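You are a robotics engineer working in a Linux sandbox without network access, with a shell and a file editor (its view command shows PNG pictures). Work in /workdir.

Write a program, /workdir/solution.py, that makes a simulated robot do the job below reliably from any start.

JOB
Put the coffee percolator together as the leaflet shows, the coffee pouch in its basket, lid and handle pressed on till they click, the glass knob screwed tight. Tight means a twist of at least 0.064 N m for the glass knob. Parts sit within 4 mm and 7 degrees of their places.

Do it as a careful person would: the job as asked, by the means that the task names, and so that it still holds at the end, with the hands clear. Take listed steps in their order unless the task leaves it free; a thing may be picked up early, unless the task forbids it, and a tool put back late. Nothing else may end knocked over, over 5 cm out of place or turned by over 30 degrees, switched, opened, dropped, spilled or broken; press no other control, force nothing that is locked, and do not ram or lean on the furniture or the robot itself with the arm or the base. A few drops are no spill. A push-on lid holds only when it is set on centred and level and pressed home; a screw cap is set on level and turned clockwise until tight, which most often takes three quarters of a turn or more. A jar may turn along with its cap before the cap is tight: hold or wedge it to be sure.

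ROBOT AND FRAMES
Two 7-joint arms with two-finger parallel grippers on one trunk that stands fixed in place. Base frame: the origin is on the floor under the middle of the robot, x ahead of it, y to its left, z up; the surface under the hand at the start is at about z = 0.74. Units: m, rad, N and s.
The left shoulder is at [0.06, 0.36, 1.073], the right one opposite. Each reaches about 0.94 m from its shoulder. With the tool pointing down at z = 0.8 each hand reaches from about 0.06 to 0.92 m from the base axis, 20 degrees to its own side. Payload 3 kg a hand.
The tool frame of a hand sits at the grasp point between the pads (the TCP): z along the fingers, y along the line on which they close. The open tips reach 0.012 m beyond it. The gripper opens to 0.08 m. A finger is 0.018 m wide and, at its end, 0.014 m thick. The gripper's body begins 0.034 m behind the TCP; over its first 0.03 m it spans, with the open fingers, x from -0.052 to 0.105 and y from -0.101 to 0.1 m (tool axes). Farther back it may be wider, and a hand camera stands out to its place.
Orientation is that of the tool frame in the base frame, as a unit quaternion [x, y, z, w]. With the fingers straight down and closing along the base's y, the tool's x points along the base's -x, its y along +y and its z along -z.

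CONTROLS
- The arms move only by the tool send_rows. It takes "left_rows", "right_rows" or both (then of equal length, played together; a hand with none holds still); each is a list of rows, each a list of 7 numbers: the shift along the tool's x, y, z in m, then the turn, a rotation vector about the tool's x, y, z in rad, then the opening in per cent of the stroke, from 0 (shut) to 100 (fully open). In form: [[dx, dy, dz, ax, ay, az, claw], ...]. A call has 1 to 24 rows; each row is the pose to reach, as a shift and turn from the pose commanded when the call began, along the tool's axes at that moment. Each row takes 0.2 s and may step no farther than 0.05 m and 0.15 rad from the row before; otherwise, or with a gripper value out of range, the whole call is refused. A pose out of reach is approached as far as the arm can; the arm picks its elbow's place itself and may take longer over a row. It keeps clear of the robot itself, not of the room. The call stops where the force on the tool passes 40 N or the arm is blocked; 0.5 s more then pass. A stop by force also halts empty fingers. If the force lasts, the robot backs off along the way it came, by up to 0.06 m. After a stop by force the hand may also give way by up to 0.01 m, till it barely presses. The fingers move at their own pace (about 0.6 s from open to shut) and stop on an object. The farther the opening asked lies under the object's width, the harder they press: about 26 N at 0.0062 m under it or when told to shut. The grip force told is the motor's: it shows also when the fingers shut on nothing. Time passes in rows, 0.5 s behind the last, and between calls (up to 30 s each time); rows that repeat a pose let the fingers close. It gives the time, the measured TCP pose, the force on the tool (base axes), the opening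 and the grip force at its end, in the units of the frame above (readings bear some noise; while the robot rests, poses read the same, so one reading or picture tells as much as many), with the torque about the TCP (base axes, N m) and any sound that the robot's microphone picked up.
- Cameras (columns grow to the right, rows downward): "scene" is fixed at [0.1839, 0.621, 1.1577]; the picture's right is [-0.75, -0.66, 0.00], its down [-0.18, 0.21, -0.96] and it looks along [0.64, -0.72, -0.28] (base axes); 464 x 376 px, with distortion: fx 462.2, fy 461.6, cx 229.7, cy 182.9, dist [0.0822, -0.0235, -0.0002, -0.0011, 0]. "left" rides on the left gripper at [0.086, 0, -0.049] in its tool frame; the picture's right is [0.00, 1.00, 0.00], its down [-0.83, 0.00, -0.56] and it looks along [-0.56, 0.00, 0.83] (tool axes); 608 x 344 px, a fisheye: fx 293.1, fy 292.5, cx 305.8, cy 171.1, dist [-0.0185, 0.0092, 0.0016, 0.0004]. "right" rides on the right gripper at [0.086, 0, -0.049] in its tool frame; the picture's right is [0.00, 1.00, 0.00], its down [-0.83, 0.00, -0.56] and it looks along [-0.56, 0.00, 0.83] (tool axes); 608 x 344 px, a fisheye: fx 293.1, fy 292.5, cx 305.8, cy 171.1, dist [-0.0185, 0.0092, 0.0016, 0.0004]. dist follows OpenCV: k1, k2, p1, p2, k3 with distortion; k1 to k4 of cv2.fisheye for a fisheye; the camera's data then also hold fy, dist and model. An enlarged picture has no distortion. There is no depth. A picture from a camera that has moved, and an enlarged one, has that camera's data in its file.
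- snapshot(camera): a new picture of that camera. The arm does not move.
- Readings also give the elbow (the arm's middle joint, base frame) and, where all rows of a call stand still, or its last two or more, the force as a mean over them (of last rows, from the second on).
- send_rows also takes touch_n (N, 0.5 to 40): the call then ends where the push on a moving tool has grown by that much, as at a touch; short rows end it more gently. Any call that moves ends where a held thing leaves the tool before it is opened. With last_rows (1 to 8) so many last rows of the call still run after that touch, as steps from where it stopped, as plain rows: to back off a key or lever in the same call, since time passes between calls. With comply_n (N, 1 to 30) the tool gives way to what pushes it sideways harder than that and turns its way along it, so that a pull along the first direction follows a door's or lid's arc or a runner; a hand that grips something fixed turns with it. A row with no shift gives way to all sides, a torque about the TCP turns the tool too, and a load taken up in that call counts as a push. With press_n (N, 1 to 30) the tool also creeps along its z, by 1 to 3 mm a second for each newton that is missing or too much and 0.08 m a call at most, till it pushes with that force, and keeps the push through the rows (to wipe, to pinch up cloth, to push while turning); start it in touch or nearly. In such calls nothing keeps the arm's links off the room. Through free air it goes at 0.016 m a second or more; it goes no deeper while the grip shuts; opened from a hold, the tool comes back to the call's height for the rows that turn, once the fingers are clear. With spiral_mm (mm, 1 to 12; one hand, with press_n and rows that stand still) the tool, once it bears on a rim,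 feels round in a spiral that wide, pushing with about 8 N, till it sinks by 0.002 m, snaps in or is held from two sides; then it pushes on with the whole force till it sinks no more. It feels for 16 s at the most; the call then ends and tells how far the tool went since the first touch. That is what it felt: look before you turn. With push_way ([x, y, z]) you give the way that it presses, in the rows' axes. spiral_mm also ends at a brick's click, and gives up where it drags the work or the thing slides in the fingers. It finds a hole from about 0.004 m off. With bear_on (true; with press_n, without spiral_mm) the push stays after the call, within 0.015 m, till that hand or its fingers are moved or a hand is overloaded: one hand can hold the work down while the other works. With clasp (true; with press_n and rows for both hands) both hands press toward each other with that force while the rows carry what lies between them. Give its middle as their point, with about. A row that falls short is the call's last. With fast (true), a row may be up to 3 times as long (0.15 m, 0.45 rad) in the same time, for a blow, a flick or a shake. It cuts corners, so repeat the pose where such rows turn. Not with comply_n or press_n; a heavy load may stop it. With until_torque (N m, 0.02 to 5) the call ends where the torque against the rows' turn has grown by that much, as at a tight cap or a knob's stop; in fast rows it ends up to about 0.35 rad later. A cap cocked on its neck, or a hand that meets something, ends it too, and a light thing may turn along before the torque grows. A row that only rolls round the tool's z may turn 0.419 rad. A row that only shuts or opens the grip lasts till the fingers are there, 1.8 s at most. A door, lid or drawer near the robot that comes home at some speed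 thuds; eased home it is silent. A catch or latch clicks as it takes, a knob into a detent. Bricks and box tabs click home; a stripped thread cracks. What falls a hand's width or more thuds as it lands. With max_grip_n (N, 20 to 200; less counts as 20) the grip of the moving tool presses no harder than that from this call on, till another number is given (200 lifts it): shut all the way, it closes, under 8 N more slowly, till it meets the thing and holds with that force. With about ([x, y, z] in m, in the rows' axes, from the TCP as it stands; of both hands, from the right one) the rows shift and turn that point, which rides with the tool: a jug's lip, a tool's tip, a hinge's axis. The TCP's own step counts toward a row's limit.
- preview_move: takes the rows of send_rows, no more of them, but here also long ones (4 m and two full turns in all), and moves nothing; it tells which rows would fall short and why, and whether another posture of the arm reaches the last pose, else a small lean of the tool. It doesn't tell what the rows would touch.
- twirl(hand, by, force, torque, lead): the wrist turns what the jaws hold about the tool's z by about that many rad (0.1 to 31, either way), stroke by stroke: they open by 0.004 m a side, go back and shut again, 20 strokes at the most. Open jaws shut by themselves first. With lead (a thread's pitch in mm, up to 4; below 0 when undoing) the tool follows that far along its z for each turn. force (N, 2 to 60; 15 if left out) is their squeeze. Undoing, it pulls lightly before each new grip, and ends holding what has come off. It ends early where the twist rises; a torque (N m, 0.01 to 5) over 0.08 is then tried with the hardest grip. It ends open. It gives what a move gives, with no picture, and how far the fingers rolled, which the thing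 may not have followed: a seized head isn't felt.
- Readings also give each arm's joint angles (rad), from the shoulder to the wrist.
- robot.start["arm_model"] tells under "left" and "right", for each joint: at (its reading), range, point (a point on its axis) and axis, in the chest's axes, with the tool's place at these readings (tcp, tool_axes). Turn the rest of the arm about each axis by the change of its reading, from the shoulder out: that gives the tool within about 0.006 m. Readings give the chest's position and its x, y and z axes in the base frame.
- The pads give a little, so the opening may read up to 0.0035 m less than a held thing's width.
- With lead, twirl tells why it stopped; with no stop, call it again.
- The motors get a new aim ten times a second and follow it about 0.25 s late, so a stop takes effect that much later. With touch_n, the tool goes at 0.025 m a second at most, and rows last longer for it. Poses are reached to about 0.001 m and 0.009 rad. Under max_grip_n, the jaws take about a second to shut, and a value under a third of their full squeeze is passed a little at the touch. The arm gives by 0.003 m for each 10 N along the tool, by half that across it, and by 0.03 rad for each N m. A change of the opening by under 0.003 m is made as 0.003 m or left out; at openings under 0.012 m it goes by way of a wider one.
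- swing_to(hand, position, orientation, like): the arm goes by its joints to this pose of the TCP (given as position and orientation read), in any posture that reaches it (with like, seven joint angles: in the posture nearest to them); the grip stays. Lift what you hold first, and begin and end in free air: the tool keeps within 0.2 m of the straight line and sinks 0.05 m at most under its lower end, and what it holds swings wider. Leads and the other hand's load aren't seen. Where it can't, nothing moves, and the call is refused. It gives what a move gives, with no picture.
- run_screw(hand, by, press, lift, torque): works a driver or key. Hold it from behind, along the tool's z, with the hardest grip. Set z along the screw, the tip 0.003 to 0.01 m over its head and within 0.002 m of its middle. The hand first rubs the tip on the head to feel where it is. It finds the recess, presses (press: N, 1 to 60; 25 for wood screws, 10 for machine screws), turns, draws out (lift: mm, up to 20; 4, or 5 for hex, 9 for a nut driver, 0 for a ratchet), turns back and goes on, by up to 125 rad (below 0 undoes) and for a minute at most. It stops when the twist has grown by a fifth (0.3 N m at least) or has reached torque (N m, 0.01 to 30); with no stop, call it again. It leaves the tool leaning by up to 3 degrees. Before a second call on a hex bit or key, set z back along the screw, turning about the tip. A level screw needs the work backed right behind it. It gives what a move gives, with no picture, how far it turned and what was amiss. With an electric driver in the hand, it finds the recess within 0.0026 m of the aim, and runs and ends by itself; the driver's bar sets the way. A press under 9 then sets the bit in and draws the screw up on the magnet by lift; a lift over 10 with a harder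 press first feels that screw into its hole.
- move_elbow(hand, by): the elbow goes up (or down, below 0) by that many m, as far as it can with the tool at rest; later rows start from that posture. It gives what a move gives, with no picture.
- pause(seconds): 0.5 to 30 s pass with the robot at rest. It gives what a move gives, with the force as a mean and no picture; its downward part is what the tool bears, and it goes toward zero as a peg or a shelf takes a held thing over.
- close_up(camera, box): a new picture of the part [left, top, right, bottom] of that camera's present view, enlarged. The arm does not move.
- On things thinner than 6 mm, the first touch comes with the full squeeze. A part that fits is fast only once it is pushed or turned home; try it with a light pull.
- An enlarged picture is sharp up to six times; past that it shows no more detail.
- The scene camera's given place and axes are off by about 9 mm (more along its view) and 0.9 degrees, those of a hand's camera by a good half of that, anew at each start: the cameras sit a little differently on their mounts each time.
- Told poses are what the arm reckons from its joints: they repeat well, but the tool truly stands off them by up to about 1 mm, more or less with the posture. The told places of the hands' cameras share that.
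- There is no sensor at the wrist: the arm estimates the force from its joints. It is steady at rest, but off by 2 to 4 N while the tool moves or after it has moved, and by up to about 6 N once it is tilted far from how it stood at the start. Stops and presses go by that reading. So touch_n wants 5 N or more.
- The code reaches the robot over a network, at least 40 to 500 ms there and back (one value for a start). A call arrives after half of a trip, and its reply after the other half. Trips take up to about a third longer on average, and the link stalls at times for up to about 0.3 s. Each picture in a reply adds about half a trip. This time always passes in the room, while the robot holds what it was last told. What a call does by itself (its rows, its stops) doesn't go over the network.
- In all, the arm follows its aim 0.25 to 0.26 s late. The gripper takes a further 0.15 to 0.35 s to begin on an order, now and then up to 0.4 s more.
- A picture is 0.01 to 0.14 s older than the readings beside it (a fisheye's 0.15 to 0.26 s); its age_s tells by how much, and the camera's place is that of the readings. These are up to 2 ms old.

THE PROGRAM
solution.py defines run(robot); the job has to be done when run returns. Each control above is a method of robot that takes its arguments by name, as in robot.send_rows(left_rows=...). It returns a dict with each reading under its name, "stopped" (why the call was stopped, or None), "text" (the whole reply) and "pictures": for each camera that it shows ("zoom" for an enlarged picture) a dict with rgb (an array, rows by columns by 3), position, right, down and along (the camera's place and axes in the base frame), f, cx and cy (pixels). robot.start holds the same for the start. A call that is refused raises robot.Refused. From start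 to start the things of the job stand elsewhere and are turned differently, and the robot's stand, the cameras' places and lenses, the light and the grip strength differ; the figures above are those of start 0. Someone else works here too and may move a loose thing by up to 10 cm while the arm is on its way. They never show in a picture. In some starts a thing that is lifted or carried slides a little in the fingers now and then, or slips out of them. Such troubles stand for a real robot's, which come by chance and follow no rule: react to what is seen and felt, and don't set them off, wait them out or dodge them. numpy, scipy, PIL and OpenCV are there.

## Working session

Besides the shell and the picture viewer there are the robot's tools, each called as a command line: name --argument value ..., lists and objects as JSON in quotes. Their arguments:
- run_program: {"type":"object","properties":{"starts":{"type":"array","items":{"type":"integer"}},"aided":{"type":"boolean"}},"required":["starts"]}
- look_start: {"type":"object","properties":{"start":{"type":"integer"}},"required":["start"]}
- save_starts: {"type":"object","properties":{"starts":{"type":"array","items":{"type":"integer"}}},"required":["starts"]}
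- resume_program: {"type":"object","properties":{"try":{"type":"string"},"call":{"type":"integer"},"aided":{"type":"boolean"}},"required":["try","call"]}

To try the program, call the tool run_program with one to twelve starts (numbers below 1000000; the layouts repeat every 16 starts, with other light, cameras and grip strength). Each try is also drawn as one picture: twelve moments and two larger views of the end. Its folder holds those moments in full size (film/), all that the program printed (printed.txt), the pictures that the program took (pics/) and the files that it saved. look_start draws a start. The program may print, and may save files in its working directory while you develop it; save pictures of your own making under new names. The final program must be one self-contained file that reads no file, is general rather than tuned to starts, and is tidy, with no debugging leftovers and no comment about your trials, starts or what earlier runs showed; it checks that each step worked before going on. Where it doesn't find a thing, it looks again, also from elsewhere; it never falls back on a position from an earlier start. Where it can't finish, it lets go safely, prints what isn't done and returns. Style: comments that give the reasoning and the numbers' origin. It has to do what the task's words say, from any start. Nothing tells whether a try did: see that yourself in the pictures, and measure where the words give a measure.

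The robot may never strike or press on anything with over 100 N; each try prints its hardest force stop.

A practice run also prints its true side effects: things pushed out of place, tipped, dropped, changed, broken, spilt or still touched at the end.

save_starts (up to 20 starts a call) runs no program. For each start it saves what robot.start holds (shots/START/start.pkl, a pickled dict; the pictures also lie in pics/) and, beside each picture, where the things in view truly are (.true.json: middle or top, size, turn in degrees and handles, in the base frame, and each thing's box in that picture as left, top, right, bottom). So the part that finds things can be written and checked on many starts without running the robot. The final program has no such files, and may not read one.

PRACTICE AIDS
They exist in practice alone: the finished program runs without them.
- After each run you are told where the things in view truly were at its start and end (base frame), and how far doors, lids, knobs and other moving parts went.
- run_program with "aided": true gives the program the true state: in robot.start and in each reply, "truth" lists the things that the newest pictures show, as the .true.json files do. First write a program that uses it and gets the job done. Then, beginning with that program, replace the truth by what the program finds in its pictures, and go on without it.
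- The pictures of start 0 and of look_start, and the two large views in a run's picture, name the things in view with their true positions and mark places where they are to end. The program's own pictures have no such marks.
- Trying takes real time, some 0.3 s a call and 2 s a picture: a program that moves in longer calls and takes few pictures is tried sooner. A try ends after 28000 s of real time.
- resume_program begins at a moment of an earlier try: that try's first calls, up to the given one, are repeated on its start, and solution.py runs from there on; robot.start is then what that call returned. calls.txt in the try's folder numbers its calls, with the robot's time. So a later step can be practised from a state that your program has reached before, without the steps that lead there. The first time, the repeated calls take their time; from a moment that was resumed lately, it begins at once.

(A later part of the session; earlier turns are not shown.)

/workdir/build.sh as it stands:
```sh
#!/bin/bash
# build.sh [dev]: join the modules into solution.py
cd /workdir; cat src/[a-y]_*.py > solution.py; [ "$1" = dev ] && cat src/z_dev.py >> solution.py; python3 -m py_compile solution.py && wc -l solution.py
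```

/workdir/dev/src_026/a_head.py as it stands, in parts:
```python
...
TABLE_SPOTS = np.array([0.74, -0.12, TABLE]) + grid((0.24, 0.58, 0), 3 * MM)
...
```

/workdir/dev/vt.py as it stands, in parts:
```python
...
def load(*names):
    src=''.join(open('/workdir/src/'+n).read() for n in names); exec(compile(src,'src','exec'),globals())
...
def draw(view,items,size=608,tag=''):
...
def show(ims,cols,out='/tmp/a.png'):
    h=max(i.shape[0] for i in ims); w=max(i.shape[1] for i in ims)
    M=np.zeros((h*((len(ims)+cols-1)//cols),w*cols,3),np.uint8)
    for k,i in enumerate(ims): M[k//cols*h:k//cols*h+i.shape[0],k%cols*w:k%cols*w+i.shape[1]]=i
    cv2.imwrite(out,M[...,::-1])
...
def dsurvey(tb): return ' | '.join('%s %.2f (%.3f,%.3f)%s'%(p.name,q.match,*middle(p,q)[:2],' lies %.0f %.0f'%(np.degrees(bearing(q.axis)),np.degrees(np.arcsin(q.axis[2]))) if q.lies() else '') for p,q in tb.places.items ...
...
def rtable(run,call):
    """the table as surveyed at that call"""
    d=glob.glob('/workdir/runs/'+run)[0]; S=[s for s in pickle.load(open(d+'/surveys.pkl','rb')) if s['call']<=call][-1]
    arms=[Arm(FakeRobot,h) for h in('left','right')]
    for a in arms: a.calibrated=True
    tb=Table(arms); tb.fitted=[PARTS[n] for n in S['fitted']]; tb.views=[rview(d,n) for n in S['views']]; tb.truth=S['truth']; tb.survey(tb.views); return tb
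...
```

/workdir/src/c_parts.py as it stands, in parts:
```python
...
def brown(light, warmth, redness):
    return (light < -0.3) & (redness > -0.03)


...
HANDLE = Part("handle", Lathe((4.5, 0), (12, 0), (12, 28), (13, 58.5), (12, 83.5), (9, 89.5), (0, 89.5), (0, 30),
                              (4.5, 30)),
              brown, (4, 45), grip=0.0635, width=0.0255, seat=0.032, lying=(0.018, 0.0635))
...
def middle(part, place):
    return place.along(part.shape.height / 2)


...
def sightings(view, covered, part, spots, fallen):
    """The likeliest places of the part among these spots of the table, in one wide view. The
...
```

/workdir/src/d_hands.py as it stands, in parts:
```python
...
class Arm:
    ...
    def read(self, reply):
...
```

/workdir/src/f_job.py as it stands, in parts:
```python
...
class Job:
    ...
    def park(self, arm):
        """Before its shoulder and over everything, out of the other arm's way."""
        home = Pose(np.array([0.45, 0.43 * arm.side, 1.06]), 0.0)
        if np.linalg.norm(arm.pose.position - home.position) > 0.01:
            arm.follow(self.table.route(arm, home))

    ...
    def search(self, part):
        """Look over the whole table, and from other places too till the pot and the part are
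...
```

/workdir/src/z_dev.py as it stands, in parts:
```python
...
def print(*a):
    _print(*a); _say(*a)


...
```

```bash
cd /workdir && grep -vE "^(chest|right_|left_(force|torque|width|finger))" runs/031_start32/printed.txt | head -40 | cut -c1-400; python3 - <<'E'
import pickle
s=pickle.load(open('/workdir/shots/0/start.pkl','rb'))
import json
for h in ('left','right'):
    print(h, s['arm_model'][h])
E
```

```text
now [0.6713, 0.0688, 1.0897] [0.3599, 0.3611, 1.2019] [2.859, -1.145, -1.583, 1.079, -0.991, 1.913, 0.885] | right [0.4509, -0.4311, 1.0607] [0.042, -0.1989, 1.357] [-1.08, -0.663, 0.82, 2.529, 0.513, 1.157, -0.602]
Pose(position=array([0.6713, 0.0688, 1.0897]), yaw=np.float64(0.004694787112827115), tilt=np.float64(-0.24252322165320628), roll=np.float64(-0.0054701817619653426))
Pose(position=array([ 0.6561, -0.0126,  1.09  ]), yaw=0.0, tilt=-0.25, roll=0.0)
left hand would fall short: row 1 (row 1: joint 1 at its end (1 is at the shoulder); short by 0.082 m and 0.0 rad; another posture of the arm reaches the last pose)
clock: 1224.3
left_position: [0.6705, 0.0671, 1.0894]
left_orientation: [-0.001, 0.993, -0.003, -0.122]
left_joint angles: [2.862, -1.147, -1.583, 1.08, -0.991, 1.911, 0.888]
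left_elbow: [0.3598, 0.3599, 1.202]
left hand out of reach, approached as far as the arm can: row 1 (row 1: joint 1 at its end (1 is at the shoulder); short by 0.027 m and 0.0 rad)
left joints allow a turn about the tool's z of: [4.538, -1.047]
clock: 1225.4
left_position: [0.6706, 0.0673, 1.0893]
left_orientation: [-0.002, 0.993, -0.003, -0.121]
left_joint angles: [2.861, -1.147, -1.583, 1.082, -0.991, 1.909, 0.888]
left_elbow: [0.3598, 0.3599, 1.202]
left hand out of reach, approached as far as the arm can: row 1
clock: 1226.4
left_position: [0.6701, 0.067, 1.0892]
left_orientation: [-0.002, 0.993, -0.003, -0.121]
left_joint angles: [2.861, -1.147, -1.583, 1.084, -0.991, 1.909, 0.89]
left_elbow: [0.36, 0.3611, 1.2019]
left hand out of reach, approached as far as the arm can: row 1 (row 1: joint 1 at its end (1 is at the shoulder); short by 0.026 m and 0.0 rad)
left joints allow a turn about the tool's z of: [4.538, -1.047]
again [0.6701, 0.0669, 1.0892] [0.36, 0.3611, 1.2019] [2.861, -1.147, -1.583, 1.084, -0.991, 1.909, 0.89] | right [0.4509, -0.4311, 1.0607] [0.042, -0.1989, 1.357] [-1.08, -0.663, 0.82, 2.529, 0.513, 1.157, -0.602]
right [0.67, 0.0667, 1.0893] [0.36, 0.3611, 1.2019] [2.861, -1.147, -1.583, 1.084, -0.991, 1.909, 0.89] | right [0.4507, -0.4316, 1.0607] [0.0078, -0.3038, 1.391] [-0.497, -0.469, 0.3, 2.553, 0.154, 1.045, -0.307]
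left {'at': [0.06685, -0.04136, 0.04311, 2.03785, 0.00244, 1.14529, 0.11118], 'range': [[-2.86234, 2.86234], [-1.72788, 1.72788], [-2.86234, 2.86234], [0.10472, 3.03687], [-2.86234, 2.86234], [-0.57596, 3.12414], [-3.64774, 2.07694]], 'point': [[0.06, 0.36, 0.0], [0.06, 0.36, 0.0], [0.047, 0.3609, 0.3157], [0.1289, 0.3518, 0.3191], [0.5104, 0.3099, 0.2357], [0.5104, 0.3099, 0.2357], [0.5978, 0.3003, 0.1287]], 'axis': [[0.0, 0.0, -1.0], [0.0668, 0.9978, 0.0], [0.0413, -0.0028, -0.9991], [0.1097, 0.994, 0.0018], [-0.9053, 0.0992, 0.413], [0.1087, 0.9941, -0.0004], [0.0003, 0.0004, 1.0]], 'slides': [False, False, False, False, False, False, False], 'tcp': [0.5978, 0.3002, 0.0287], 'tool_axes': [[-1.0, -0.0022, 0.0003], [-0.0022, 1.0, -0.0004], [-0.0003, -0.0004, -1.0]]}
right {'at': [0.06353, -0.13404, 0.08046, 2.33665, 0.01414, 0.93916, 0.13561], 'range': [[-2.86234, 2.86234], [-1.72788, 1.72788], [-2.86234, 2.86234], [0.10472, 3.03687], [-2.86234, 2.86234], [-0.57596, 3.12414], [-3.64774, 2.07694]], 'point': [[0.06, -0.36, 0.0], [0.06, -0.36, 0.0], [0.0179, -0.3627, 0.3132], [0.0988, -0.3509, 0.3242], [0.4539, -0.3014, 0.1638], [0.4539, -0.3014, 0.1638], [0.541, -0.2895, 0.0567]], 'axis': [[0.0, 0.0, 1.0], [-0.0636, 0.998, 0.0], [-0.1333, -0.0085, 0.991], [-0.1428, 0.9897, -0.0107], [0.7993, 0.109, -0.5909], [-0.1345, 0.9909, 0.0007], [-0.0006, 0.0007, -1.0]], 'slides': [False, False, False, False, False, False, False], 'tcp': [0.5409, -0.2894, -0.0433], 'tool_axes': [[-1.0, 0.0006, 0.0006], [0.0006, 1.0, 0.0007], [-0.0006, 0.0007, -1.0]]}
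```

```bash
cd /workdir && cat > /tmp/s3.py <<'E'
def rep(tag,r=None):
    r=r or p.pause(seconds=.5)
    print(tag, r['clock'], r['left_position'], r['left_elbow'], r['left_joint angles'], '| right', r['right_position'], r['right_elbow'], r['right_joint angles'], r['stopped'])
rep('now')
table.walls=np.zeros((0,3))
for arm in job.arms:
    job.park(arm); rep('parked')
    for k in range(2):
        try:
            r=p.swing_to(hand=arm.name,position=[.45,.43*arm.side,1.06],orientation=[0,1,0,0],like=[0,0,0,2.0,0,1.1,0]); arm.read(r); rep('swung',r); print(r['text'][:0], arm.pose)
        except p.Refused as e: print('refused',e)
for k in range(3):
    job.search(HANDLE); rep('searched')
E
python3 dev/mkres.py 030_start32 570 /tmp/s3.py
```

```text
1810 solution.py
dict_keys(['right', 'left']) ['stem', 'spring', 'basket', 'pouch', 'plate', 'lid', 'knob']
```

resume_program --try "030_start32" --call 570 --aided true

```text
start 32: the program ran to its end; ended at 1275 s after 30 calls; force stops 0; side effects: none; picture: runs/032_start32/film.png
truly, at the start (base frame, m): percolator pot middle [0.68, -0.021, 0.809], turned 46.0 degrees; pump stem middle [0.736, 0.21, 0.811], turned 137.0 degrees; basket spring middle [0.709, 0.136, 0.749], turned 103.0 degrees; coffee basket middle [0.864, 0.112, 0.76], turned -179.0 degrees; coffee pouch middle [0.848, 0.255, 0.753], turned 118.0 degrees; spreader plate middle [0.619, -0.358, 0.748], turned 165.0 degrees; percolator lid middle [0.758, -0.317, 0.756], turned -27.0 degrees; glass knob middle [0.704, -0.452, 0.756], turned 92.0 degrees; wooden handle middle [0.854, -0.064, 0.753], turned 90.0 degrees; burner grate middle [0.735, 0.728, 0.965], turned 0.0 degrees; burner cap middle [0.734, 0.728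, 0.954], turned 0.0 degrees
truly, at the end (base frame, m): percolator pot middle [0.685, -0.014, 0.809], turned -102.0 degrees; pump stem middle [0.684, -0.017, 0.815], turned 75.0 degrees; spreader plate middle [0.684, -0.017, 0.872], turned -67.0 degrees; percolator lid middle [0.684, -0.016, 0.887], turned 100.0 degrees; glass knob middle [0.684, -0.016, 0.913], turned -4.0 degrees; wooden handle middle [0.911, -0.04, 0.753], turned -169.0 degrees; burner grate middle [0.735, 0.728, 0.965], turned 0.0 degrees
0.4299, 1.0595] [0.0079, 0.3008, 1.3902] [-0.513, -0.475, 0.318, 2.559, 0.166, 1.042, -0.314] | right [0.4506, -0.4313, 1.0608] [0.042, -0.1989, 1.357] [-1.079, -0.663, 0.819, 2.529, 0.511, 1.157, -0.602] None
swung 1239.1 [0.4503, 0.4299, 1.0595] [0.0079, 0.3008, 1.3902] [-0.513, -0.475, 0.318, 2.559, 0.166, 1.042, -0.314] | right [0.4498, -0.43, 1.0603] [0.007, -0.2997, 1.39] [-0.518, -0.478, 0.319, 2.562, 0.173, 1.04, -0.319] None
 Pose(position=array([ 0.4498, -0.43  ,  1.0603]), yaw=np.float64(6.283191307131586), tilt=np.float64(0.005999987999994794), roll=np.float64(0.0019999813334958816))
swung 1240.0 [0.4503, 0.43, 1.0595] [0.0079, 0.3008, 1.3902] [-0.513, -0.475, 0.318, 2.559, 0.166, 1.042, -0.314] | right [0.4499, -0.4299, 1.0602] [0.0082, -0.2999, 1.39] [-0.52, -0.475, 0.325, 2.557, 0.166, 1.045, -0.312] None
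 Pose(position=array([ 0.4499, -0.4299,  1.0602]), yaw=np.float64(6.2831873071795865), tilt=np.float64(-0.002000001333332335), roll=np.float64(-0.001999997333335779))
3*arm.side,1.06],orientation=[0,1,0,0],like=[0,0,0,2.0,0,1.1,0]); arm.read(r); rep('swung',r); print(r['text'][:0], arm.pose)\n        except p.Refused as e: print('refused',e)\nfor k in range(3):\n    job.search(HANDLE); rep('searched')\n", {**globals(), **locals()})
    ~~~~^^^^^^^^^^^^^^^^^^^^^^^^^^^^^^^^^^^^^^^^^^^^^^^^^^^^^^^^^^^^^^^^^^^^^^^^^^^^^^^^^^^^^^^^^^^^^^^^^^^^^^^^^^^^^^^^^^^^^^^^^^^^^^^^^^^^^^^^^^^^^^^^^^^^^^^^^^^^^^^^^^^^^^^^^^^^^^^^^^^^^^^^^^^^^^^^^^^^^^^^^^^^^^^^^^^^^^^^^^^^^^^^^^^^^^^^^^^^^^^^^^^^^^^^^^^^^^^^^^^^^^^^^^^^^^^^^^^^^^^^^^^^^^^^^^^^^^^^^^^^^^^^^^^^^^^^^^^^^^^^^^^^^^^^^^^^^^^^^^^^^^^^^^^^^^^^^^^^^^^^^^^^^^^^^^^^^^^^^^^^^^^^^^^^^^^^^^^^^^^^^^^^^^^^^^^^^^^^^^^^^^^^^^^^^^^^^^^^^^^^^^^^^^^^^^^^^^^^^^^^^^^^^^^^^^^^^^^^^^^^^^^^^^^^^^^^^^^^^^^^^^^^^^^^^^^^^^^^^^^^^^^^^^^^^^^^^^^^^^^^^^^^^^^^^^^^^^^^^^^^^^^^^^^^^^^^^^^^^^^^^^^^^^^^^^^^^^^^^^^^^^^^^^^^^^^^^^^^^^^^^^^^^^^^^^^^^^^^^^^^^^^^^^^^^^^^^^^^^^^^^^^^^^^^^^^^^^^^^^^^^^^^^^^^^^^^
  File "<string>", line 13, in <module>
  File "solution.py", line 1185, in search
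    self.go(arm, arm.within_reach(Pose(np.array([x, y + shift, 1.09]), 0.0, -0.25), 0.02))
    ~~~~~~~^^^^^^^^^^^^^^^^^^^^^^^^^^^^^^^^^^^^^^^^^^^^^^^^^^^^^^^^^^^^^^^^^^^^^^^^^^^^^^^
  File "solution.py", line 1160, in go
    arm.follow(self.table.route(arm, goal))
    ~~~~~~~~~~^^^^^^^^^^^^^^^^^^^^^^^^^^^^^
  File "solution.py", line 721, in follow
    raise Mishap(f"the {self.name} arm fell short")
<run_path>.Mishap: the right arm fell short
```

```bash
cd /workdir && head -12 runs/032_start32/printed.txt | cut -c1-260; python3 - <<'E'
import pickle
for s in range(16):
    d=pickle.load(open(f'/workdir/shots/{s}/start.pkl','rb'))
    print(s,d['left_position'],d['left_joint angles'],d['right_position'],d['right_joint angles'], d['chest position'])
E
```

```text
now 1223.1 [0.6713, 0.0688, 1.0897] [0.3599, 0.3611, 1.2019] [2.859, -1.145, -1.583, 1.079, -0.991, 1.913, 0.885] | right [0.4509, -0.4311, 1.0607] [0.042, -0.1989, 1.357] [-1.08, -0.663, 0.82, 2.529, 0.513, 1.157, -0.602] None
parked 1231.1 [0.4502, 0.4298, 1.0596] [0.0569, 0.676, 1.1569] [1.33, -1.426, -1.079, 2.447, -1.093, 1.763, 0.716] | right [0.4508, -0.4315, 1.0607] [0.042, -0.1989, 1.357] [-1.079, -0.663, 0.819, 2.529, 0.511, 1.155, -0.602] None
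swung 1235.0 [0.4503, 0.4297, 1.0595] [0.007, 0.3012, 1.3899] [-0.513, -0.475, 0.318, 2.56, 0.168, 1.04, -0.316] | right [0.4506, -0.4314, 1.0608] [0.042, -0.1989, 1.357] [-1.079, -0.663, 0.819, 2.529, 0.511, 1.157, -0.602] None
 Pose(position=array([0.4503, 0.4297, 1.0595]), yaw=np.float64(-0.001999997333339998), tilt=np.float64(0.001999997333339998), roll=np.float64(1.999996000145998e-06))
swung 1236.0 [0.4503, 0.4299, 1.0595] [0.0079, 0.3008, 1.3902] [-0.513, -0.475, 0.318, 2.559, 0.166, 1.042, -0.314] | right [0.4506, -0.4313, 1.0608] [0.042, -0.1989, 1.357] [-1.079, -0.663, 0.819, 2.529, 0.511, 1.157, -0.602] None
 Pose(position=array([0.4503, 0.4299, 1.0595]), yaw=np.float64(-0.001999997333339998), tilt=np.float64(0.001999997333339998), roll=np.float64(1.999996000145998e-06))
parked 1237.2 [0.4503, 0.4299, 1.0595] [0.0079, 0.3008, 1.3902] [-0.513, -0.475, 0.318, 2.559, 0.166, 1.042, -0.314] | right [0.4506, -0.4313, 1.0608] [0.042, -0.1989, 1.357] [-1.079, -0.663, 0.819, 2.529, 0.511, 1.157, -0.602] None
swung 1239.1 [0.4503, 0.4299, 1.0595] [0.0079, 0.3008, 1.3902] [-0.513, -0.475, 0.318, 2.559, 0.166, 1.042, -0.314] | right [0.4498, -0.43, 1.0603] [0.007, -0.2997, 1.39] [-0.518, -0.478, 0.319, 2.562, 0.173, 1.04, -0.319] None
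 Pose(position=array([ 0.4498, -0.43  ,  1.0603]), yaw=np.float64(6.283191307131586), tilt=np.float64(0.005999987999994794), roll=np.float64(0.0019999813334958816))
swung 1240.0 [0.4503, 0.43, 1.0595] [0.0079, 0.3008, 1.3902] [-0.513, -0.475, 0.318, 2.559, 0.166, 1.042, -0.314] | right [0.4499, -0.4299, 1.0602] [0.0082, -0.2999, 1.39] [-0.52, -0.475, 0.325, 2.557, 0.166, 1.045, -0.312] None
 Pose(position=array([ 0.4499, -0.4299,  1.0602]), yaw=np.float64(6.2831873071795865), tilt=np.float64(-0.002000001333332335), roll=np.float64(-0.001999997333335779))
3*arm.side,1.06],orientation=[0,1,0,0],like=[0,0,0,2.0,0,1.1,0]); arm.read(r); rep('swung',r); print(r['text'][:0], arm.pose)\n        except p.Refused as e: print('refused',e)\nfor k in range(3):\n    job.search(HANDLE); rep('searched')\n", {**globals(), **lo
0 [0.5977, 0.3002, 1.1016] [0.066, -0.042, 0.044, 2.039, 0.002, 1.145, 0.112] [0.5408, -0.2893, 1.0297] [0.063, -0.134, 0.08, 2.337, 0.014, 0.939, 0.136] [-0.0001, 0.0001, 1.0731]
1 [0.5489, 0.1802, 1.0827] [0.253, -0.087, 0.098, 2.142, 0.009, 1.087, 0.346] [0.474, -0.243, 1.0998] [0.134, -0.382, 0.129, 2.393, 0.054, 1.127, 0.232] [0.0001, 0.0001, 1.0728]
2 [0.539, 0.1261, 1.0657] [0.365, -0.037, 0.089, 2.128, 0.003, 1.051, 0.452] [0.4371, -0.3133, 1.0717] [0.035, -0.52, 0.082, 2.585, 0.045, 1.077, 0.084] [0.0, 0.0001, 1.0728]
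3 [0.5815, 0.1785, 1.1044] [0.253, -0.01, 0.082, 1.993, 0.0, 1.157, 0.335] [0.6197, -0.2769, 1.1095] [0.079, 0.028, 0.07, 1.934, -0.002, 1.18, 0.148] [0.0001, 0.0001, 1.073]
4 [0.4083, 0.0476, 1.1139] [0.157, -0.316, 0.525, 2.253, 0.169, 1.169, 0.592] [0.4125, -0.4457, 1.1241] [-0.208, -0.616, -0.026, 2.52, -0.016, 1.237, -0.223] [0.0001, 0.0001, 1.073]
5 [0.4959, 0.1617, 1.1058] [0.298, -0.232, 0.12, 2.236, 0.031, 1.14, 0.403] [0.5301, -0.3878, 1.0415] [-0.058, -0.194, -0.002, 2.368, 0.0, 0.965, -0.058] [0.0, -0.0002, 1.0731]
6 [0.4615, 0.2294, 1.0484] [0.152, -0.356, 0.157, 2.506, 0.065, 0.991, 0.264] [0.5652, -0.2782, 1.0656] [0.075, -0.099, 0.084, 2.201, 0.01, 1.04, 0.154] [-0.0001, 0.0001, 1.0729]
7 [0.6035, 0.1467, 1.0481] [0.309, 0.129, 0.068, 1.967, -0.01, 1.047, 0.38] [0.4985, -0.3116, 1.0267] [0.028, -0.265, 0.08, 2.482, 0.026, 0.923, 0.089] [-0.0, -0.0, 1.0729]
8 [0.5838, 0.1069, 1.0864] [0.363, 0.091, 0.089, 1.915, -0.009, 1.136, 0.457] [0.5051, -0.3436, 1.0533] [0.019, -0.284, 0.017, 2.429, 0.005, 0.998, 0.033] [-0.0001, 0.0001, 1.073]
9 [0.5779, 0.2198, 1.0469] [0.166, -0.009, 0.099, 2.143, 0.002, 1.005, 0.264] [0.6085, -0.2797, 1.0226] [0.087, 0.07, 0.058, 2.112, -0.005, 0.96, 0.148] [0.0, 0.0002, 1.0731]
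10 [0.5765, 0.1453, 1.0668] [0.316, 0.04, 0.079, 2.032, -0.003, 1.07, 0.396] [0.5162, -0.2156, 1.1191] [0.166, -0.243, 0.131, 2.211, 0.033, 1.171, 0.279] [-0.0, 0.0001, 1.073]
11 [0.6252, 0.1809, 1.114] [0.211, 0.108, 0.101, 1.82, -0.012, 1.213, 0.314] [0.53, -0.3945, 1.0265] [-0.075, -0.173, 0.003, 2.389, 0.0, 0.925, -0.073] [0.0, -0.0001, 1.073]
12 [0.4894, 0.1894, 1.0762] [0.229, -0.262, 0.141, 2.342, 0.042, 1.059, 0.346] [0.5401, -0.1972, 1.1223] [0.23, -0.155, 0.091, 2.114, 0.016, 1.185, 0.316] [-0.0001, 0.0001, 1.073]
13 [0.6059, 0.1306, 1.0678] [0.312, 0.138, 0.089, 1.904, -0.014, 1.103, 0.407] [0.5323, -0.2978, 1.0842] [0.051, -0.223, 0.075, 2.283, 0.019, 1.08, 0.115] [0.0001, 0.0001, 1.0729]
14 [0.4928, 0.1453, 1.1209] [0.332, -0.229, 0.12, 2.194, 0.03, 1.176, 0.436] [0.5268, -0.2445, 1.0249] [0.148, -0.143, 0.093, 2.36, 0.017, 0.923, 0.23] [0.0001, 0.0001, 1.0729]
15 [0.6203, 0.1597, 1.0313] [0.291, 0.178, 0.054, 1.946, -0.012, 1.018, 0.351] [0.4586, -0.3693, 1.065] [-0.023, -0.449, 0.0, 2.545, 0.0, 1.044, -0.023] [0.0001, -0.0, 1.0732]
```

```bash
cd /workdir && sed -n '/FIT spring/,/FIT basket/p' runs/030_start40/dev.txt | cut -c1-200; grep FINAL runs/030_start40/dev.txt | cut -c1-500; echo; sed -n '/^\[22[0-9]/,/FIT pouch/p' runs/030_start43/dev.txt | cut -c1-220 | head -40
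```

```text
[107 218s] === FIT spring
[114 236s]   see find spring m0.93 at [ 0.826 -0.158  0.74 ] moved [-1.2 -1.6  0. ] lean 0.0 err [-1.   0.  -0.5] tilt 0
[115 238s]   settled in 1 [-0.18 -0.11  0.61] [4.6 2.  0.6]
[116 241s]   send r {'touch_n': 8} [ 0.8257 -0.1577  0.7556] F [0.1, 0.3, 1.5] w 0.0325 
[117 242s]   send r {'max_grip_n': 200} [ 0.8257 -0.1578  0.7555] F [0.1, 0.3, 1.5] w 0.0 
[117 242s] Trouble: the fingers shut on 0 mm, which isn't the spring.
[135 282s]   pot yaw -66 -66.0
[135 282s] survey 4 front 0.530 yaw -66 pot 0.86 (0.696,-0.006) lid 1.43 (0.795,-0.315) bas 0.75 (0.680,0.169) pou 1.03 (0.841,0.288) pla 1.30 (0.628,-0.295) kno 1.08 (0.573,-0.155) han 1.00 (0.737,-0
[135 282s] === FIT spring
[139 297s]   send r {'touch_n': 8} [ 0.7852 -0.0852  0.8236] F [-0.4, -0.7, 1.0] w 0.0331 
[141 298s]   see find spring m0.95 at [ 0.7852 -0.086   0.74  ] moved [ 0.  -0.3  0. ] lean 0.0 err [-0.8  1.  -0.5] tilt 0
[142 300s]   settled in 1 [-0.19 -0.12  0.7 ] [ 4.9  0.9 -1.8]
[143 303s]   send r {'touch_n': 8} [ 0.7849 -0.0861  0.7541] F [-0.4, -0.7, 0.4] w 0.0331 
[144 304s]   send r {'max_grip_n': 200} [ 0.7849 -0.0862  0.754 ] F [-0.5, -0.6, 0.4] w 0.0154 
[144 304s] picked spring right tilt0 roll0 yaw126 cost4.9 hold [ 0.  -0.3 14. ]
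[148 314s]   see measure_load spring m0.92 at [ 0.7201 -0.0308  0.9127] moved [-0.4  1.   0. ] lean 0.0 err [ 0.1 -0.8 -0.8] tilt 0 TRUE-vs-grip(tool) [ 1.6  0.9 -0.8]
[149 314s]   see find_pot pot m0.90 at [ 0.6939 -0.0042  0.7401] moved [-1.9  1.7  0.1] lean 0.0 err [-0.9  0.6  0.1] tilt 0
[150 314s]   see aim stem m1.00 at [ 0.6947 -0.0037  0.7441] moved [0.8 0.5 0. ] lean 0.0 err [-1.3  0.3  0.1] tilt 0
[158 322s]   settled in 7 [-0.83  0.12 -0.9 ] [-7.1 -4.9 -4.2]
[159 326s]   send r {'touch_n': 8} [ 0.6948 -0.0047  0.8607] F [0.4, 0.4, 1.0] w 0.0154 
[159 326s] lowered: left 40.6 (entry 80.0 end 40.0) xy off [-0.58 -0.25] hold [ 1.   0.1 14. ] [-0.001 -0.002 -1.   ]
[163 332s]   see find_pot pot m0.92 at [ 0.6941 -0.0041  0.7399] moved [ 0.2  0.1 -0.1] lean 0.0 err [-0.7  0.7 -0.1] tilt 0
[164 332s]   see is_seated spring m0.95 at [ 0.6961 -0.0043  0.8059] moved [ 2.  -0.2 -0. ] lean 0.0 err [-0.9  0.7 -0.6] tilt 0
[164 332s] seated spring True {'centre': [0.697, -0.005, 0.815], 'tilt': 0, 'foot_top_z': [0.806, 0.824]}
[164 332s] === FIT basket
[452 851s] FINAL pot [0.702, -0.021, 0.809] t0 stem [0.702, -0.023, 0.815] t0 spring [0.703, -0.023, 0.815] t0 basket [0.703, -0.022, 0.844] t0 pouch [0.704, -0.022, 0.84] t0 plate [0.702, -0.022, 0.872] t0 lid [0.701, -0.023, 0.887] t0 knob [0.701, -0.023, 0.913] t0 handle [0.679, -0.106, 0.817] t0

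[223 435s]   see measure_load basket m0.86 at [ 0.6362 -0.0476  0.9145] moved [-1.6 -1.1  1.3] lean 0.0 err [-0.8 -0.5  0.5] tilt 0 TRUE-vs-grip(tool) [ 1.   0.3 -0.8]
[224 435s]   see find_pot pot m0.82 at [ 0.6157 -0.0752  0.7405] moved [-0.3 -1.4  0.5] lean 0.0 err [-0.2 -0.7  0.5] tilt 0
[225 435s]   see aim stem m1.00 at [ 0.6167 -0.0752  0.7445] moved [ 1.  -0.1  0. ] lean 0.0 err [-0.3 -0.2  0.5] tilt 0
[228 439s]   settled in 2 [-0.13 -0.22 -0.73] [ 8.9 -0.7  3. ]
[229 444s]   send l {'touch_n': 8} [ 0.6179 -0.0742  0.8555] F [-0.2, -0.4, 3.4] w 0.0132 
[229 444s] lowered: left 0.5 (entry 62.0 end -1.0) xy off [-0.   -0.29] hold [ 1.5  0.  30.5] [ 0.007  0.001 -1.   ]
[233 450s]   see find_pot pot m0.82 at [ 0.6158 -0.075   0.7403] moved [0.1 0.1 0.3] lean 0.0 err [-0.1 -0.6  0.3] tilt 0
[234 450s]   see is_seated basket m0.88 at [ 0.6169 -0.0756  0.8254] moved [ 1.  -0.5  1. ] lean 0.2 err [-1.2 -0.6  1.4] tilt 0
[234 450s] seated basket True {'centre': [0.618, -0.075, 0.844], 'tilt': 0, 'foot_top_z': [0.824, 0.864]}
[234 450s] === FIT pouch
```

```bash
cd /workdir && for s in 39 41 45; do echo "#### $s"; grep -E "FIT|picked|set down|Trouble|survey|calibrated|seated|heard" runs/030_start$s/dev.txt | cut -c1-150 | grep -vE "seated .* True" ; done
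```

```text
#### 39
[17 38s] survey 4 front 0.535 yaw -78 pot 0.73 (0.780,-0.111) lid 1.40 (0.733,-0.475) bas 0.80 (0.711,0.188) ste 0.72 (0.855,0.119) pou 0.88 (0.608,0.
[31 80s] survey 8 front 0.534 yaw -78 pot 0.94 (0.781,-0.111) lid 1.40 (0.733,-0.475) bas 0.96 (0.701,0.190) ste 0.75 (0.853,0.123) pou 0.90 (0.607,0.
[52 134s] calibrated right [ 3.9  2.9 -1.4 -0.4 -4.   0. ] [ 0.782  -0.1081  0.74  ] miss 0.27
[59 155s] picked pot right tilt0 roll-3 yaw4 cost0.5 hold [ -0.   54.8 125.6]
[65 166s] set down at [ 0.7022 -0.0776  0.9177]
[89 219s] calibrated left [  1.1  -0.6 -19.1   1.6   6.4  -3.4] [ 0.7061 -0.0295  0.74  ] miss 0.39
[104 260s] survey 4 front 0.531 yaw -86 pot 0.99 (0.706,-0.031) lid 1.39 (0.735,-0.473) bas 1.00 (0.704,0.195) ste 0.88 (0.857,0.127) pou 0.77 (0.602,
[104 260s] === FIT stem
[113 289s] picked stem left* tilt26 roll0 yaw-16 cost8.3 hold [ 58.9   0.4 120.9]
[118 298s] set down at [0.8102 0.1495 0.9242]
[125 310s] picked stem left tilt0 roll0 yaw-16 cost1.1 hold [ -0.4   0.1 131.7]
[140 342s]   see is_seated stem m0.95 at [ 0.7057 -0.0296  0.7459] moved [-0.3  0.   1.7] lean 0.2 err [-0.2  0.2  1.9] tilt 0
[140 342s] === FIT spring
[147 361s] picked basket left tilt0 roll0 yaw-29 cost0.1 hold [-0.   0.1 31.2]
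[152 371s] set down at [0.6896 0.2098 0.8201]
[166 406s] survey 4 front 0.530 yaw -86 pot 0.91 (0.707,-0.030) lid 1.39 (0.735,-0.473) bas 1.07 (0.691,0.210) pou 0.77 (0.602,0.073) pla 1.29 (0.781,
[176 436s] picked spring left* tilt26 roll0 yaw-111 cost11.7 hold [ 7.8  0.2 14.7]
[182 451s] set down at [0.6151 0.1653 0.8049]
[189 466s] picked spring left tilt0 roll0 yaw11 cost1.2 hold [-0.3 -0.2 13.8]
[204 496s]   see is_seated spring m0.96 at [ 0.7055 -0.0289  0.8063] moved [-0.7  0.7 -0. ] lean 0.0 err [ 0.5  1.1 -0.2] tilt 0
[204 496s] === FIT basket
[212 519s] picked basket left tilt0 roll0 yaw-13 cost0.0 hold [-0.   0.  32.3]
[227 546s]   see is_seated basket m0.91 at [ 0.7068 -0.0292  0.8251] moved [0.6 0.4 1. ] lean 0.2 err [ 0.9 -0.2  1.1] tilt 0
[227 546s] === FIT pouch
[235 567s] picked pouch left tilt0 roll0 yaw-28 cost0.0 hold [ 0.4 -0.1 16.8]
[255 599s]   see is_seated pouch m0.90 at [ 0.7076 -0.0293  0.8274] moved [1.3 0.5 0. ] lean 0.0 err [0.6 0.7 0.4] tilt 0
[255 599s] === FIT plate
[265 631s] picked plate right tilt0 roll0 yaw6 cost0.0 hold [-0.6 -0.5 17.1]
[280 654s]   see is_seated plate m0.96 at [ 0.7061 -0.03    0.8647] moved [0.9 0.9 0.7] lean 0.4 err [ 0.1 -1.   0.7] tilt 0
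[280 654s] === FIT lid
[289 676s] picked lid right tilt0 roll0 yaw-9 cost0.0 hold [-0.4 -0.  34.1]
[304 705s]   send r {'touch_n': 26} [ 0.7078 -0.0296  0.9042] F [-0.6, 0.3, 0.1] w 0.03 heard: snap stopped in row 19 (right hand): the force on the t
[309 711s]   see is_seated lid m0.80 at [ 0.7078 -0.0307  0.8711] moved [ 0.  -0.1 -0.1] lean 0.3 err [-0.1 -0.6  0.1] tilt 0
[309 711s] === FIT knob
[317 730s] picked knob right tilt0 roll0 yaw3 cost0.0 hold [-0.3  1.  20.8]
[441 989s]   see is_seated knob m0.97 at [ 0.7193 -0.0321  0.8977] moved [ 0.4 -0.5  0. ] lean 0.0 err [ 0.3 -1.1  1.2] tilt 0
[441 989s] === FIT handle
[449 1007s] picked pot right tilt0 roll0 yaw26 cost0.0 hold [ -1.1  -0.2 177.8]
[455 1018s] set down at [0.6592 0.0462 0.967 ]
[471 1060s] survey 4 front 0.531 yaw -112 pot 0.71 (0.660,0.047) han 0.73 (0.626,-0.141)
[485 1099s] survey 8 front 0.530 yaw -112 pot 0.87 (0.660,0.047) han 1.12 (0.625,-0.143)
[492 1123s] picked handle right tilt0 roll0 yaw-53 cost0.4 hold [-62.8   0.6   1.3]
[517 1182s]   send r {'touch_n': 26} [ 0.6277 -0.0353  0.8717] F [0.4, 0.8, -0.8] w 0.0 heard: snap stopped in row 23 (right hand): the force on the t
[526 1208s]   see is_seated handle m0.74 at [ 0.6269 -0.035   0.7727] moved [ 0.2 -0.1 -0. ] lean 0.0 err [-0.1 -1.   0.4] tilt 0
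#### 41
[17 33s] survey 4 front 0.530 yaw -8 pot 0.80 (0.790,0.047) lid 1.44 (0.666,-0.409) bas 1.05 (0.712,0.289) ste 0.96 (0.823,-0.212) pou 0.94 (0.623,0.0
[40 81s] calibrated left [ 0.   1.8 -3.8 -2.6 -3.5  9.5] [0.7907 0.045  0.74  ] miss 0.40
[48 101s] picked pot left tilt0 roll3 yaw37 cost1.1 hold [ -0.2 -54.6 125.3]
[53 110s] set down at [0.5827 0.2016 0.9167]
[76 156s] calibrated right [-0.1  3.4 -6.8 -6.8  0.5 -5.3] [0.6149 0.1652 0.74  ] miss 0.27
[92 197s] survey 4 front 0.532 yaw -4 pot 1.12 (0.615,0.167) lid 1.38 (0.671,-0.410) bas 0.95 (0.717,0.289) ste 1.09 (0.830,-0.212) pou 0.87 (0.623,0.
[92 197s] === FIT stem
[99 216s] picked stem right tilt0 roll0 yaw11 cost1.4 hold [  1.    0.7 131.5]
[114 245s]   see is_seated stem m0.95 at [0.6154 0.1648 0.7457] moved [ 0.8 -0.6  1.8] lean 0.2 err [ 0.3 -0.1  1.7] tilt 0
[114 245s] === FIT spring
[124 271s] picked spring left tilt0 roll0 yaw-14 cost1.5 hold [ 0.   0.7 14. ]
[139 291s]   see is_seated spring m0.96 at [0.6161 0.1652 0.8061] moved [ 1.7 -0.9 -0. ] lean 0.0 err [ 0.1  0.2 -0.4] tilt 0
[139 291s] === FIT basket
[147 307s] picked basket left tilt0 roll0 yaw-96 cost0.5 hold [-0.5 -0.3 32.8]
[161 331s]   see is_seated basket m0.89 at [0.6149 0.1656 0.8249] moved [ 0.5 -0.6  1. ] lean 0.1 err [-0.2  0.5  0.9] tilt 0
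[161 331s] === FIT pouch
[170 355s] picked pouch right tilt0 roll0 yaw80 cost0.2 hold [-0.2 -0.1 16.9]
[190 380s]   see is_seated pouch m0.90 at [0.6152 0.1648 0.8269] moved [ 0.3 -0.4  0. ] lean 0.0 err [ 0.2 -0.2 -0.1] tilt 0
[190 380s] === FIT plate
[200 408s] picked plate left tilt0 roll0 yaw-38 cost0.0 hold [ 0.   0.6 16.8]
[219 431s]   see is_seated plate m0.90 at [0.6156 0.1657 0.8648] moved [ 1.  -0.6  0.8] lean 0.2 err [0.6 0.8 0.8] tilt 0
[219 431s] === FIT lid
[227 452s] picked lid right tilt0 roll0 yaw-5 cost0.0 hold [-0.1 -0.6 34. ]
[242 478s]   send r {'touch_n': 26} [0.6151 0.165  0.9034] F [1.0, 0.0, 0.7] w 0.031 heard: snap stopped in row 20 (right hand): the force on the tool
[247 483s]   see is_seated lid m0.83 at [0.6153 0.165  0.871 ] moved [ 0.1 -0.1 -0.2] lean 0.3 err [ 0.2 -1.  -0. ] tilt 0
[247 483s] === FIT knob
[255 502s] picked knob right tilt0 roll0 yaw-2 cost0.0 hold [-0.3  0.6 21.5]
[350 667s]   see is_seated knob m0.97 at [0.6228 0.1731 0.8972] moved [ 0.6 -0.1  0. ] lean 0.0 err [1.8 0.1 0.7] tilt 0
[350 667s] === FIT handle
[359 690s] picked pot left tilt0 roll0 yaw-18 cost0.0 hold [  0.1   1.  178.4]
[364 698s] set down at [ 0.6453 -0.001   0.9678]
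[378 728s] survey 4 front 0.532 yaw -102 pot 0.75 (0.646,-0.000) han 1.15 (0.698,-0.195)
[392 762s] survey 8 front 0.532 yaw -102 pot 0.84 (0.646,-0.000) han 1.15 (0.698,-0.195)
[400 784s] picked handle right tilt0 roll0 yaw131 cost0.6 hold [-62.6   0.4   1.6]
[402 796s] Trouble: the handle is not in the fingers.
[420 835s] survey 4 front 0.532 yaw -102 pot 0.74 (0.646,-0.000) han 1.13 (0.680,-0.289)
[434 869s] survey 8 front 0.532 yaw -102 pot 0.83 (0.646,-0.000) han 1.26 (0.680,-0.289)
[434 869s] === FIT handle
[441 889s] picked handle right tilt0 roll0 yaw-51 cost0.3 hold [-63.8   0.3   2.4]
[442 890s] Trouble: the handle is not in the fingers.
[460 929s] survey 4 front 0.532 yaw -102 pot 0.75 (0.646,-0.000) han 1.21 (0.675,-0.284)
[474 963s] survey 8 front 0.532 yaw -102 pot 0.84 (0.646,-0.000) han 1.28 (0.675,-0.284)
[474 963s] === FIT handle
[481 981s] picked handle right tilt0 roll0 yaw-52 cost0.3 hold [-63.8  -0.6   1.9]
[510 1034s]   send r {'touch_n': 26} [ 0.6283 -0.0846  0.8717] F [-0.8, 1.9, 2.2] w 0.0 heard: snap stopped in row 19 (right hand): the force on the t
[519 1058s]   see is_seated handle m0.81 at [ 0.6287 -0.0855  0.7721] moved [-0.8  0.4 -0. ] lean 0.0 err [ 0.7 -0.5 -0.1] tilt 0
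#### 45
[17 35s] survey 4 front 0.528 yaw 120 pot 0.98 (0.739,-0.052) lid 1.47 (0.794,-0.263) bas 1.23 (0.685,0.293) ste 1.11 (0.751,0.117) pou 1.05 (0.871,0.
[39 81s] calibrated right [ 2.3  6.9  5.1  9.3  7.6 -5.9] [ 0.7401 -0.047   0.74  ] miss 0.37
[46 99s] picked pot right tilt0 roll3 yaw25 cost0.5 hold [  0.4 -54.6 125.4]
[51 107s] set down at [0.6833 0.0126 0.9164]
[75 156s] calibrated left [0.7 1.9 1.3 5.3 9.2 4.2] [ 0.7043 -0.029   0.74  ] miss 0.35
[90 194s] survey 4 front 0.530 yaw 122 pot 1.02 (0.705,-0.030) lid 1.47 (0.798,-0.258) bas 1.25 (0.685,0.298) ste 1.08 (0.750,0.122) pou 1.03 (0.871,0
[90 194s] === FIT stem
[99 219s] picked stem left tilt0 roll0 yaw-19 cost0.0 hold [  0.3  -0.  132. ]
[114 248s]   see is_seated stem m0.95 at [ 0.7046 -0.0286  0.7448] moved [0.2 0.4 1.2] lean 0.1 err [-1.3 -0.6  0.8] tilt 0
[114 248s] === FIT spring
[123 267s] picked spring left tilt0 roll0 yaw-64 cost0.2 hold [ 0.6 -0.5 14.1]
[137 291s]   see is_seated spring m0.95 at [ 0.7052 -0.0288  0.8062] moved [ 0.6  0.3 -0. ] lean 0.0 err [-0.8  0.2 -0.3] tilt 0
[137 291s] === FIT basket
[146 314s] picked basket left tilt0 roll0 yaw-6 cost0.0 hold [ 0.   0.2 31.4]
[159 336s]   see is_seated basket m0.93 at [ 0.7047 -0.0291  0.8249] moved [ 0.4 -0.3  1.1] lean 0.2 err [-1.3 -0.1  0.9] tilt 0
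[159 336s] === FIT pouch
[167 355s] picked pouch left* tilt26 roll0 yaw-14 cost9.1 hold [ 8.2 -0.  17.4]
[172 363s] set down at [0.8098 0.1799 0.8081]
[179 376s] picked pouch left tilt0 roll0 yaw-13 cost1.2 hold [-0.4 -0.1 17.2]
[192 394s]   see is_seated pouch m0.90 at [ 0.7047 -0.0279  0.8268] moved [0.5 0.9 0. ] lean 0.0 err [-1.3  0.1 -0.2] tilt 0
[192 394s] === FIT plate
[202 418s] picked plate right tilt0 roll0 yaw1 cost0.0 hold [ 0.7  0.2 17.2]
[221 443s]   see is_seated plate m0.97 at [ 0.7062 -0.0271  0.8648] moved [0.9 1.7 0.7] lean 0.3 err [0.2 1.  0.8] tilt 0
[221 443s] === FIT lid
[229 460s] picked lid right tilt0 roll0 yaw8 cost0.0 hold [-0.9 -0.5 33.2]
[241 481s]   send r {'touch_n': 26} [ 0.7054 -0.0287  0.9035] F [-0.4, -2.0, 1.6] w 0.031 heard: snap stopped in row 19 (right hand): the force on the
[246 487s]   see is_seated lid m0.86 at [ 0.7054 -0.0291  0.8714] moved [ 0.1 -0.1  0. ] lean 0.2 err [ 0.4 -0.   0.4] tilt 0
[246 487s] === FIT knob
[253 502s] picked knob right tilt0 roll0 yaw27 cost0.0 hold [ 0.  -0.2 21.5]
[344 675s]   see is_seated knob m0.98 at [ 0.7096 -0.0247  0.8972] moved [ 0.5 -0.3  0. ] lean 0.0 err [0.6 0.3 0.7] tilt 0
[344 675s] === FIT handle
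[349 686s] Trouble: the handle is not where it was seen.
[367 729s] survey 4 front 0.530 yaw -92 pot 0.71 (0.708,-0.025) han 0.44 (0.751,-0.381)
[381 764s] survey 8 front 0.530 yaw -92 pot 0.73 (0.708,-0.025) han 0.65 (0.752,-0.383)
[396 805s] survey 12 front 0.530 yaw -92 pot 0.81 (0.708,-0.025) han 0.68 (0.752,-0.383)
[401 820s]   see is_seated handle m0.24 at [ 0.71   -0.1134  0.7723] moved [ 4.  -2.9 -0. ] lean 0.0 err [-42.  269.6  64. ] tilt 89
[406 829s]   see is_seated handle m0.17 at [ 0.7003 -0.1037  0.7721] moved [-5.3  6.5  0. ] lean 0.0 err [-51.7 279.3  63.9] tilt 89
[406 829s] seated handle False {'centre': [0.752, -0.383, 0.753], 'tilt': 89, 'foot_top_z': [0.739, 0.766]}
[406 829s] === FIT handle
[414 850s] picked handle right tilt0 roll0 yaw-7 cost0.0 hold [-64.   -0.1   2.1]
[439 907s]   send r {'touch_n': 26} [ 0.7055 -0.1126  0.8717] F [2.3, -0.8, 3.4] w 0.0 heard: snap stopped in row 23 (right hand): the force on the to
[448 932s]   see is_seated handle m0.86 at [ 0.7054 -0.1106  0.7722] moved [-0.6  0.1  0. ] lean 0.0 err [ 0.4  0.4 -0.1] tilt 0
```

```bash
cd /workdir && sed -n '/FIT pouch/,/FIT plate/p' runs/030_start43/dev.txt | cut -c1-220 | head -24; echo; sed -n '/FIT handle/,$p' runs/030_start45/dev.txt | cut -c1-220 | head -12; grep survey runs/030_start45/dev.txt | head -2 | cut -c1-400
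cat > /tmp/t1.py <<'E'
exec(open('/workdir/dev/vt.py').read())
tb=rtable('030_start45',367); print(dsurvey(tb))
for v in tb.views:
    print([(np.round(middle(HANDLE,q),3),round(q.match,2)) for q in sightings(v,np.zeros(v.light.shape[:2],np.float32),HANDLE,TABLE_SPOTS,False)])
v=tb.views[3]; c=v.colours
show([draw(v,[(HANDLE.shape,tb.places[HANDLE])]) for v in tb.views[2:4]]+[np.dstack([(brown(*v.colours)*255).astype(np.uint8)]*3) for v in tb.views[2:4]],2)
E
python3 /tmp/t1.py
```

```text
[234 450s] === FIT pouch
[239 460s]   see find pouch m0.79 at [0.7058 0.2562 0.74  ] moved [0.5 1.2 0. ] lean 0.0 err [-0.2  0.2  0. ] tilt 0
[240 461s]   settled in 1 [ 0.54 -0.11 -0.2 ] [-0.9  4.3 -3.7]
[241 464s]   send l {'touch_n': 8} [0.706  0.2565 0.7574] F [1.1, 1.0, -0.4] w 0.075 
[242 466s]   send l {'max_grip_n': 20} [0.7061 0.2564 0.7575] F [1.2, 1.0, -0.5] w 0.0522 
[242 466s] picked pouch left tilt0 roll0 yaw-9 cost0.0 hold [ 0.3 -0.2 17.5]
[243 469s]   send l {} [0.6633 0.0906 0.8266] F [-1.5, 1.0, -0.1] w 0.0295 stopped in row 13 (left hand): the held thing left the tool;
[243 469s] Trouble: the left arm stopped: stopped in row 13 (left hand): the held thing left the tool; the commanded pose is now the measured one.
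[261 505s]   pot yaw -12 -12.0
[261 505s] survey 4 front 0.530 yaw -12 pot 0.94 (0.616,-0.076) lid 1.39 (0.732,-0.318) pou 0.77 (0.683,0.124) pla 1.28 (0.570,-0.195) kno 1.35 (0.860,-0.425) han 1.12 (0.695,-0.451)
[261 505s] === FIT pouch
[267 522s]   see find pouch m0.78 at [0.6841 0.1239 0.74  ] moved [0.7 0.3 0. ] lean 0.0 err [ 0.1 -0.1  0. ] tilt 0
[268 524s]   settled in 1 [-0.46  0.33  0.4 ] [-1.3 -6.3  0.9]
[269 526s]   send l {'touch_n': 8} [0.6843 0.1247 0.7567] F [0.5, -0.1, -0.3] w 0.0745 
[270 529s]   send l {'max_grip_n': 20} [0.6842 0.1245 0.7569] F [0.7, 0.4, -0.3] w 0.053 
[270 529s] picked pouch left tilt0 roll0 yaw-21 cost0.0 hold [-0.2 -0.7 16.9]
[273 534s]   see measure_load pouch m0.62 at [ 0.6287 -0.0446  0.9127] moved [-1.  -0.5  0. ] lean 0.0 err [-0.3  0.4 -0.3] tilt 0 TRUE-vs-grip(tool) [ 1.   0.3 -0.3]
[274 534s]   see find_pot pot m0.84 at [ 0.6158 -0.0754  0.7403] moved [-0.1  0.8  0.3] lean 0.0 err [-0.2 -0.9  0.3] tilt 0
[275 534s]   see aim stem m0.89 at [ 0.6168 -0.0754  0.7443] moved [ 1.  -0.1  0. ] lean 0.0 err [-0.2 -0.4  0.3] tilt 0
[283 542s]   settled in 7 [-0.34 -0.97  0.84] [-0.  -4.6 -0.2]
[284 544s]   send l {'touch_n': 8} [ 0.6167 -0.075   0.8911] F [2.2, 0.0, 0.1] w 0.053 
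[284 544s] lowered: left 46.9 (entry 59.0 end 47.6) xy off [-0.47 -0.24] hold [ 0.6  0.1 16.9] [ 0.004  0.001 -1.   ]
[288 549s]   see find_pot pot m0.86 at [ 0.6158 -0.0751  0.7403] moved [-0.   0.3  0.3] lean 0.0 err [-0.2 -0.6  0.3] tilt 0
[289 549s]   see is_seated pouch m0.90 at [ 0.6162 -0.0763  0.8273] moved [ 0.5 -1.2  0. ] lean 0.0 err [-0.8 -0.3  0.3] tilt 0

[344 675s] === FIT handle
[349 686s]   see find handle m0.34 at [ 0.7095 -0.3784  0.7517] moved [ 3.4  2.3 -0.3] lean 5.0 err [ 2.1  0.5 -0.2] tilt 89
[349 686s]   see find handle m0.25 at [ 0.7976 -0.3819  0.7508] moved [ 2.  -0.7 -1.2] lean 2.3 err [ 1.   2.7 -0.2] tilt 89
[349 686s] Trouble: the handle is not where it was seen.
[367 729s]   pot yaw -92 -93.0
[367 729s] survey 4 front 0.530 yaw -92 pot 0.71 (0.708,-0.025) han 0.44 (0.751,-0.381)
[381 764s]   pot yaw -92 -93.0
[381 764s] survey 8 front 0.530 yaw -92 pot 0.73 (0.708,-0.025) han 0.65 (0.752,-0.383)
[396 805s]   pot yaw -92 -93.0
[396 805s] survey 12 front 0.530 yaw -92 pot 0.81 (0.708,-0.025) han 0.68 (0.752,-0.383)
[400 820s]   see find_pot lid m0.77 at [ 0.709  -0.0245  0.8713] moved [1.  0.4 0.3] lean 0.0 err [-0.   0.5  0.3] tilt 0
[401 820s]   see is_seated handle m0.24 at [ 0.71   -0.1134  0.7723] moved [ 4.  -2.9 -0. ] lean 0.0 err [-42.  269.6  64. ] tilt 89
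[17 35s] survey 4 front 0.528 yaw 120 pot 0.98 (0.739,-0.052) lid 1.47 (0.794,-0.263) bas 1.23 (0.685,0.293) ste 1.11 (0.751,0.117) pou 1.05 (0.871,0.155) pla 1.28 (0.637,-0.354) kno 1.16 (0.578,-0.102) han 0.93 (0.747,-0.391) spr 0.82 (0.628,0.163)
[90 194s] survey 4 front 0.530 yaw 122 pot 1.02 (0.705,-0.030) lid 1.47 (0.798,-0.258) bas 1.25 (0.685,0.298) ste 1.08 (0.750,0.122) pou 1.03 (0.871,0.159) pla 1.30 (0.641,-0.350) kno 1.16 (0.581,-0.098) han 0.70 (0.751,-0.381) spr 0.83 (0.628,0.168)
pot 0.71 (0.708,-0.025) | handle 0.72 (0.751,-0.381) lies 0 1
[]
[(array([ 0.97 , -0.02 ,  0.752]), np.float64(0.08)), (array([ 0.978, -0.019,  0.753]), np.float64(0.1)), (array([ 0.979, -0.032,  0.753]), np.float64(0.07))]
[(array([ 0.752, -0.381,  0.753]), np.float64(0.41)), (array([ 0.751, -0.381,  0.754]), np.float64(0.53)), (array([ 0.751, -0.372,  0.753]), np.float64(0.24)), (array([ 0.743, -0.387,  0.753]), np.float64(0.05)), (array([ 0.754, -0.384,  0.753]), np.float64(0.13))]
[(array([ 0.75 , -0.387,  0.753]), np.float64(0.38)), (array([ 0.75 , -0.387,  0.754]), np.float64(0.38)), (array([ 0.748, -0.387,  0.753]), np.float64(0.34)), (array([ 0.751, -0.392,  0.753]), np.float64(0.23)), (array([ 0.751, -0.383,  0.753]), np.float64(0.18))]
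```

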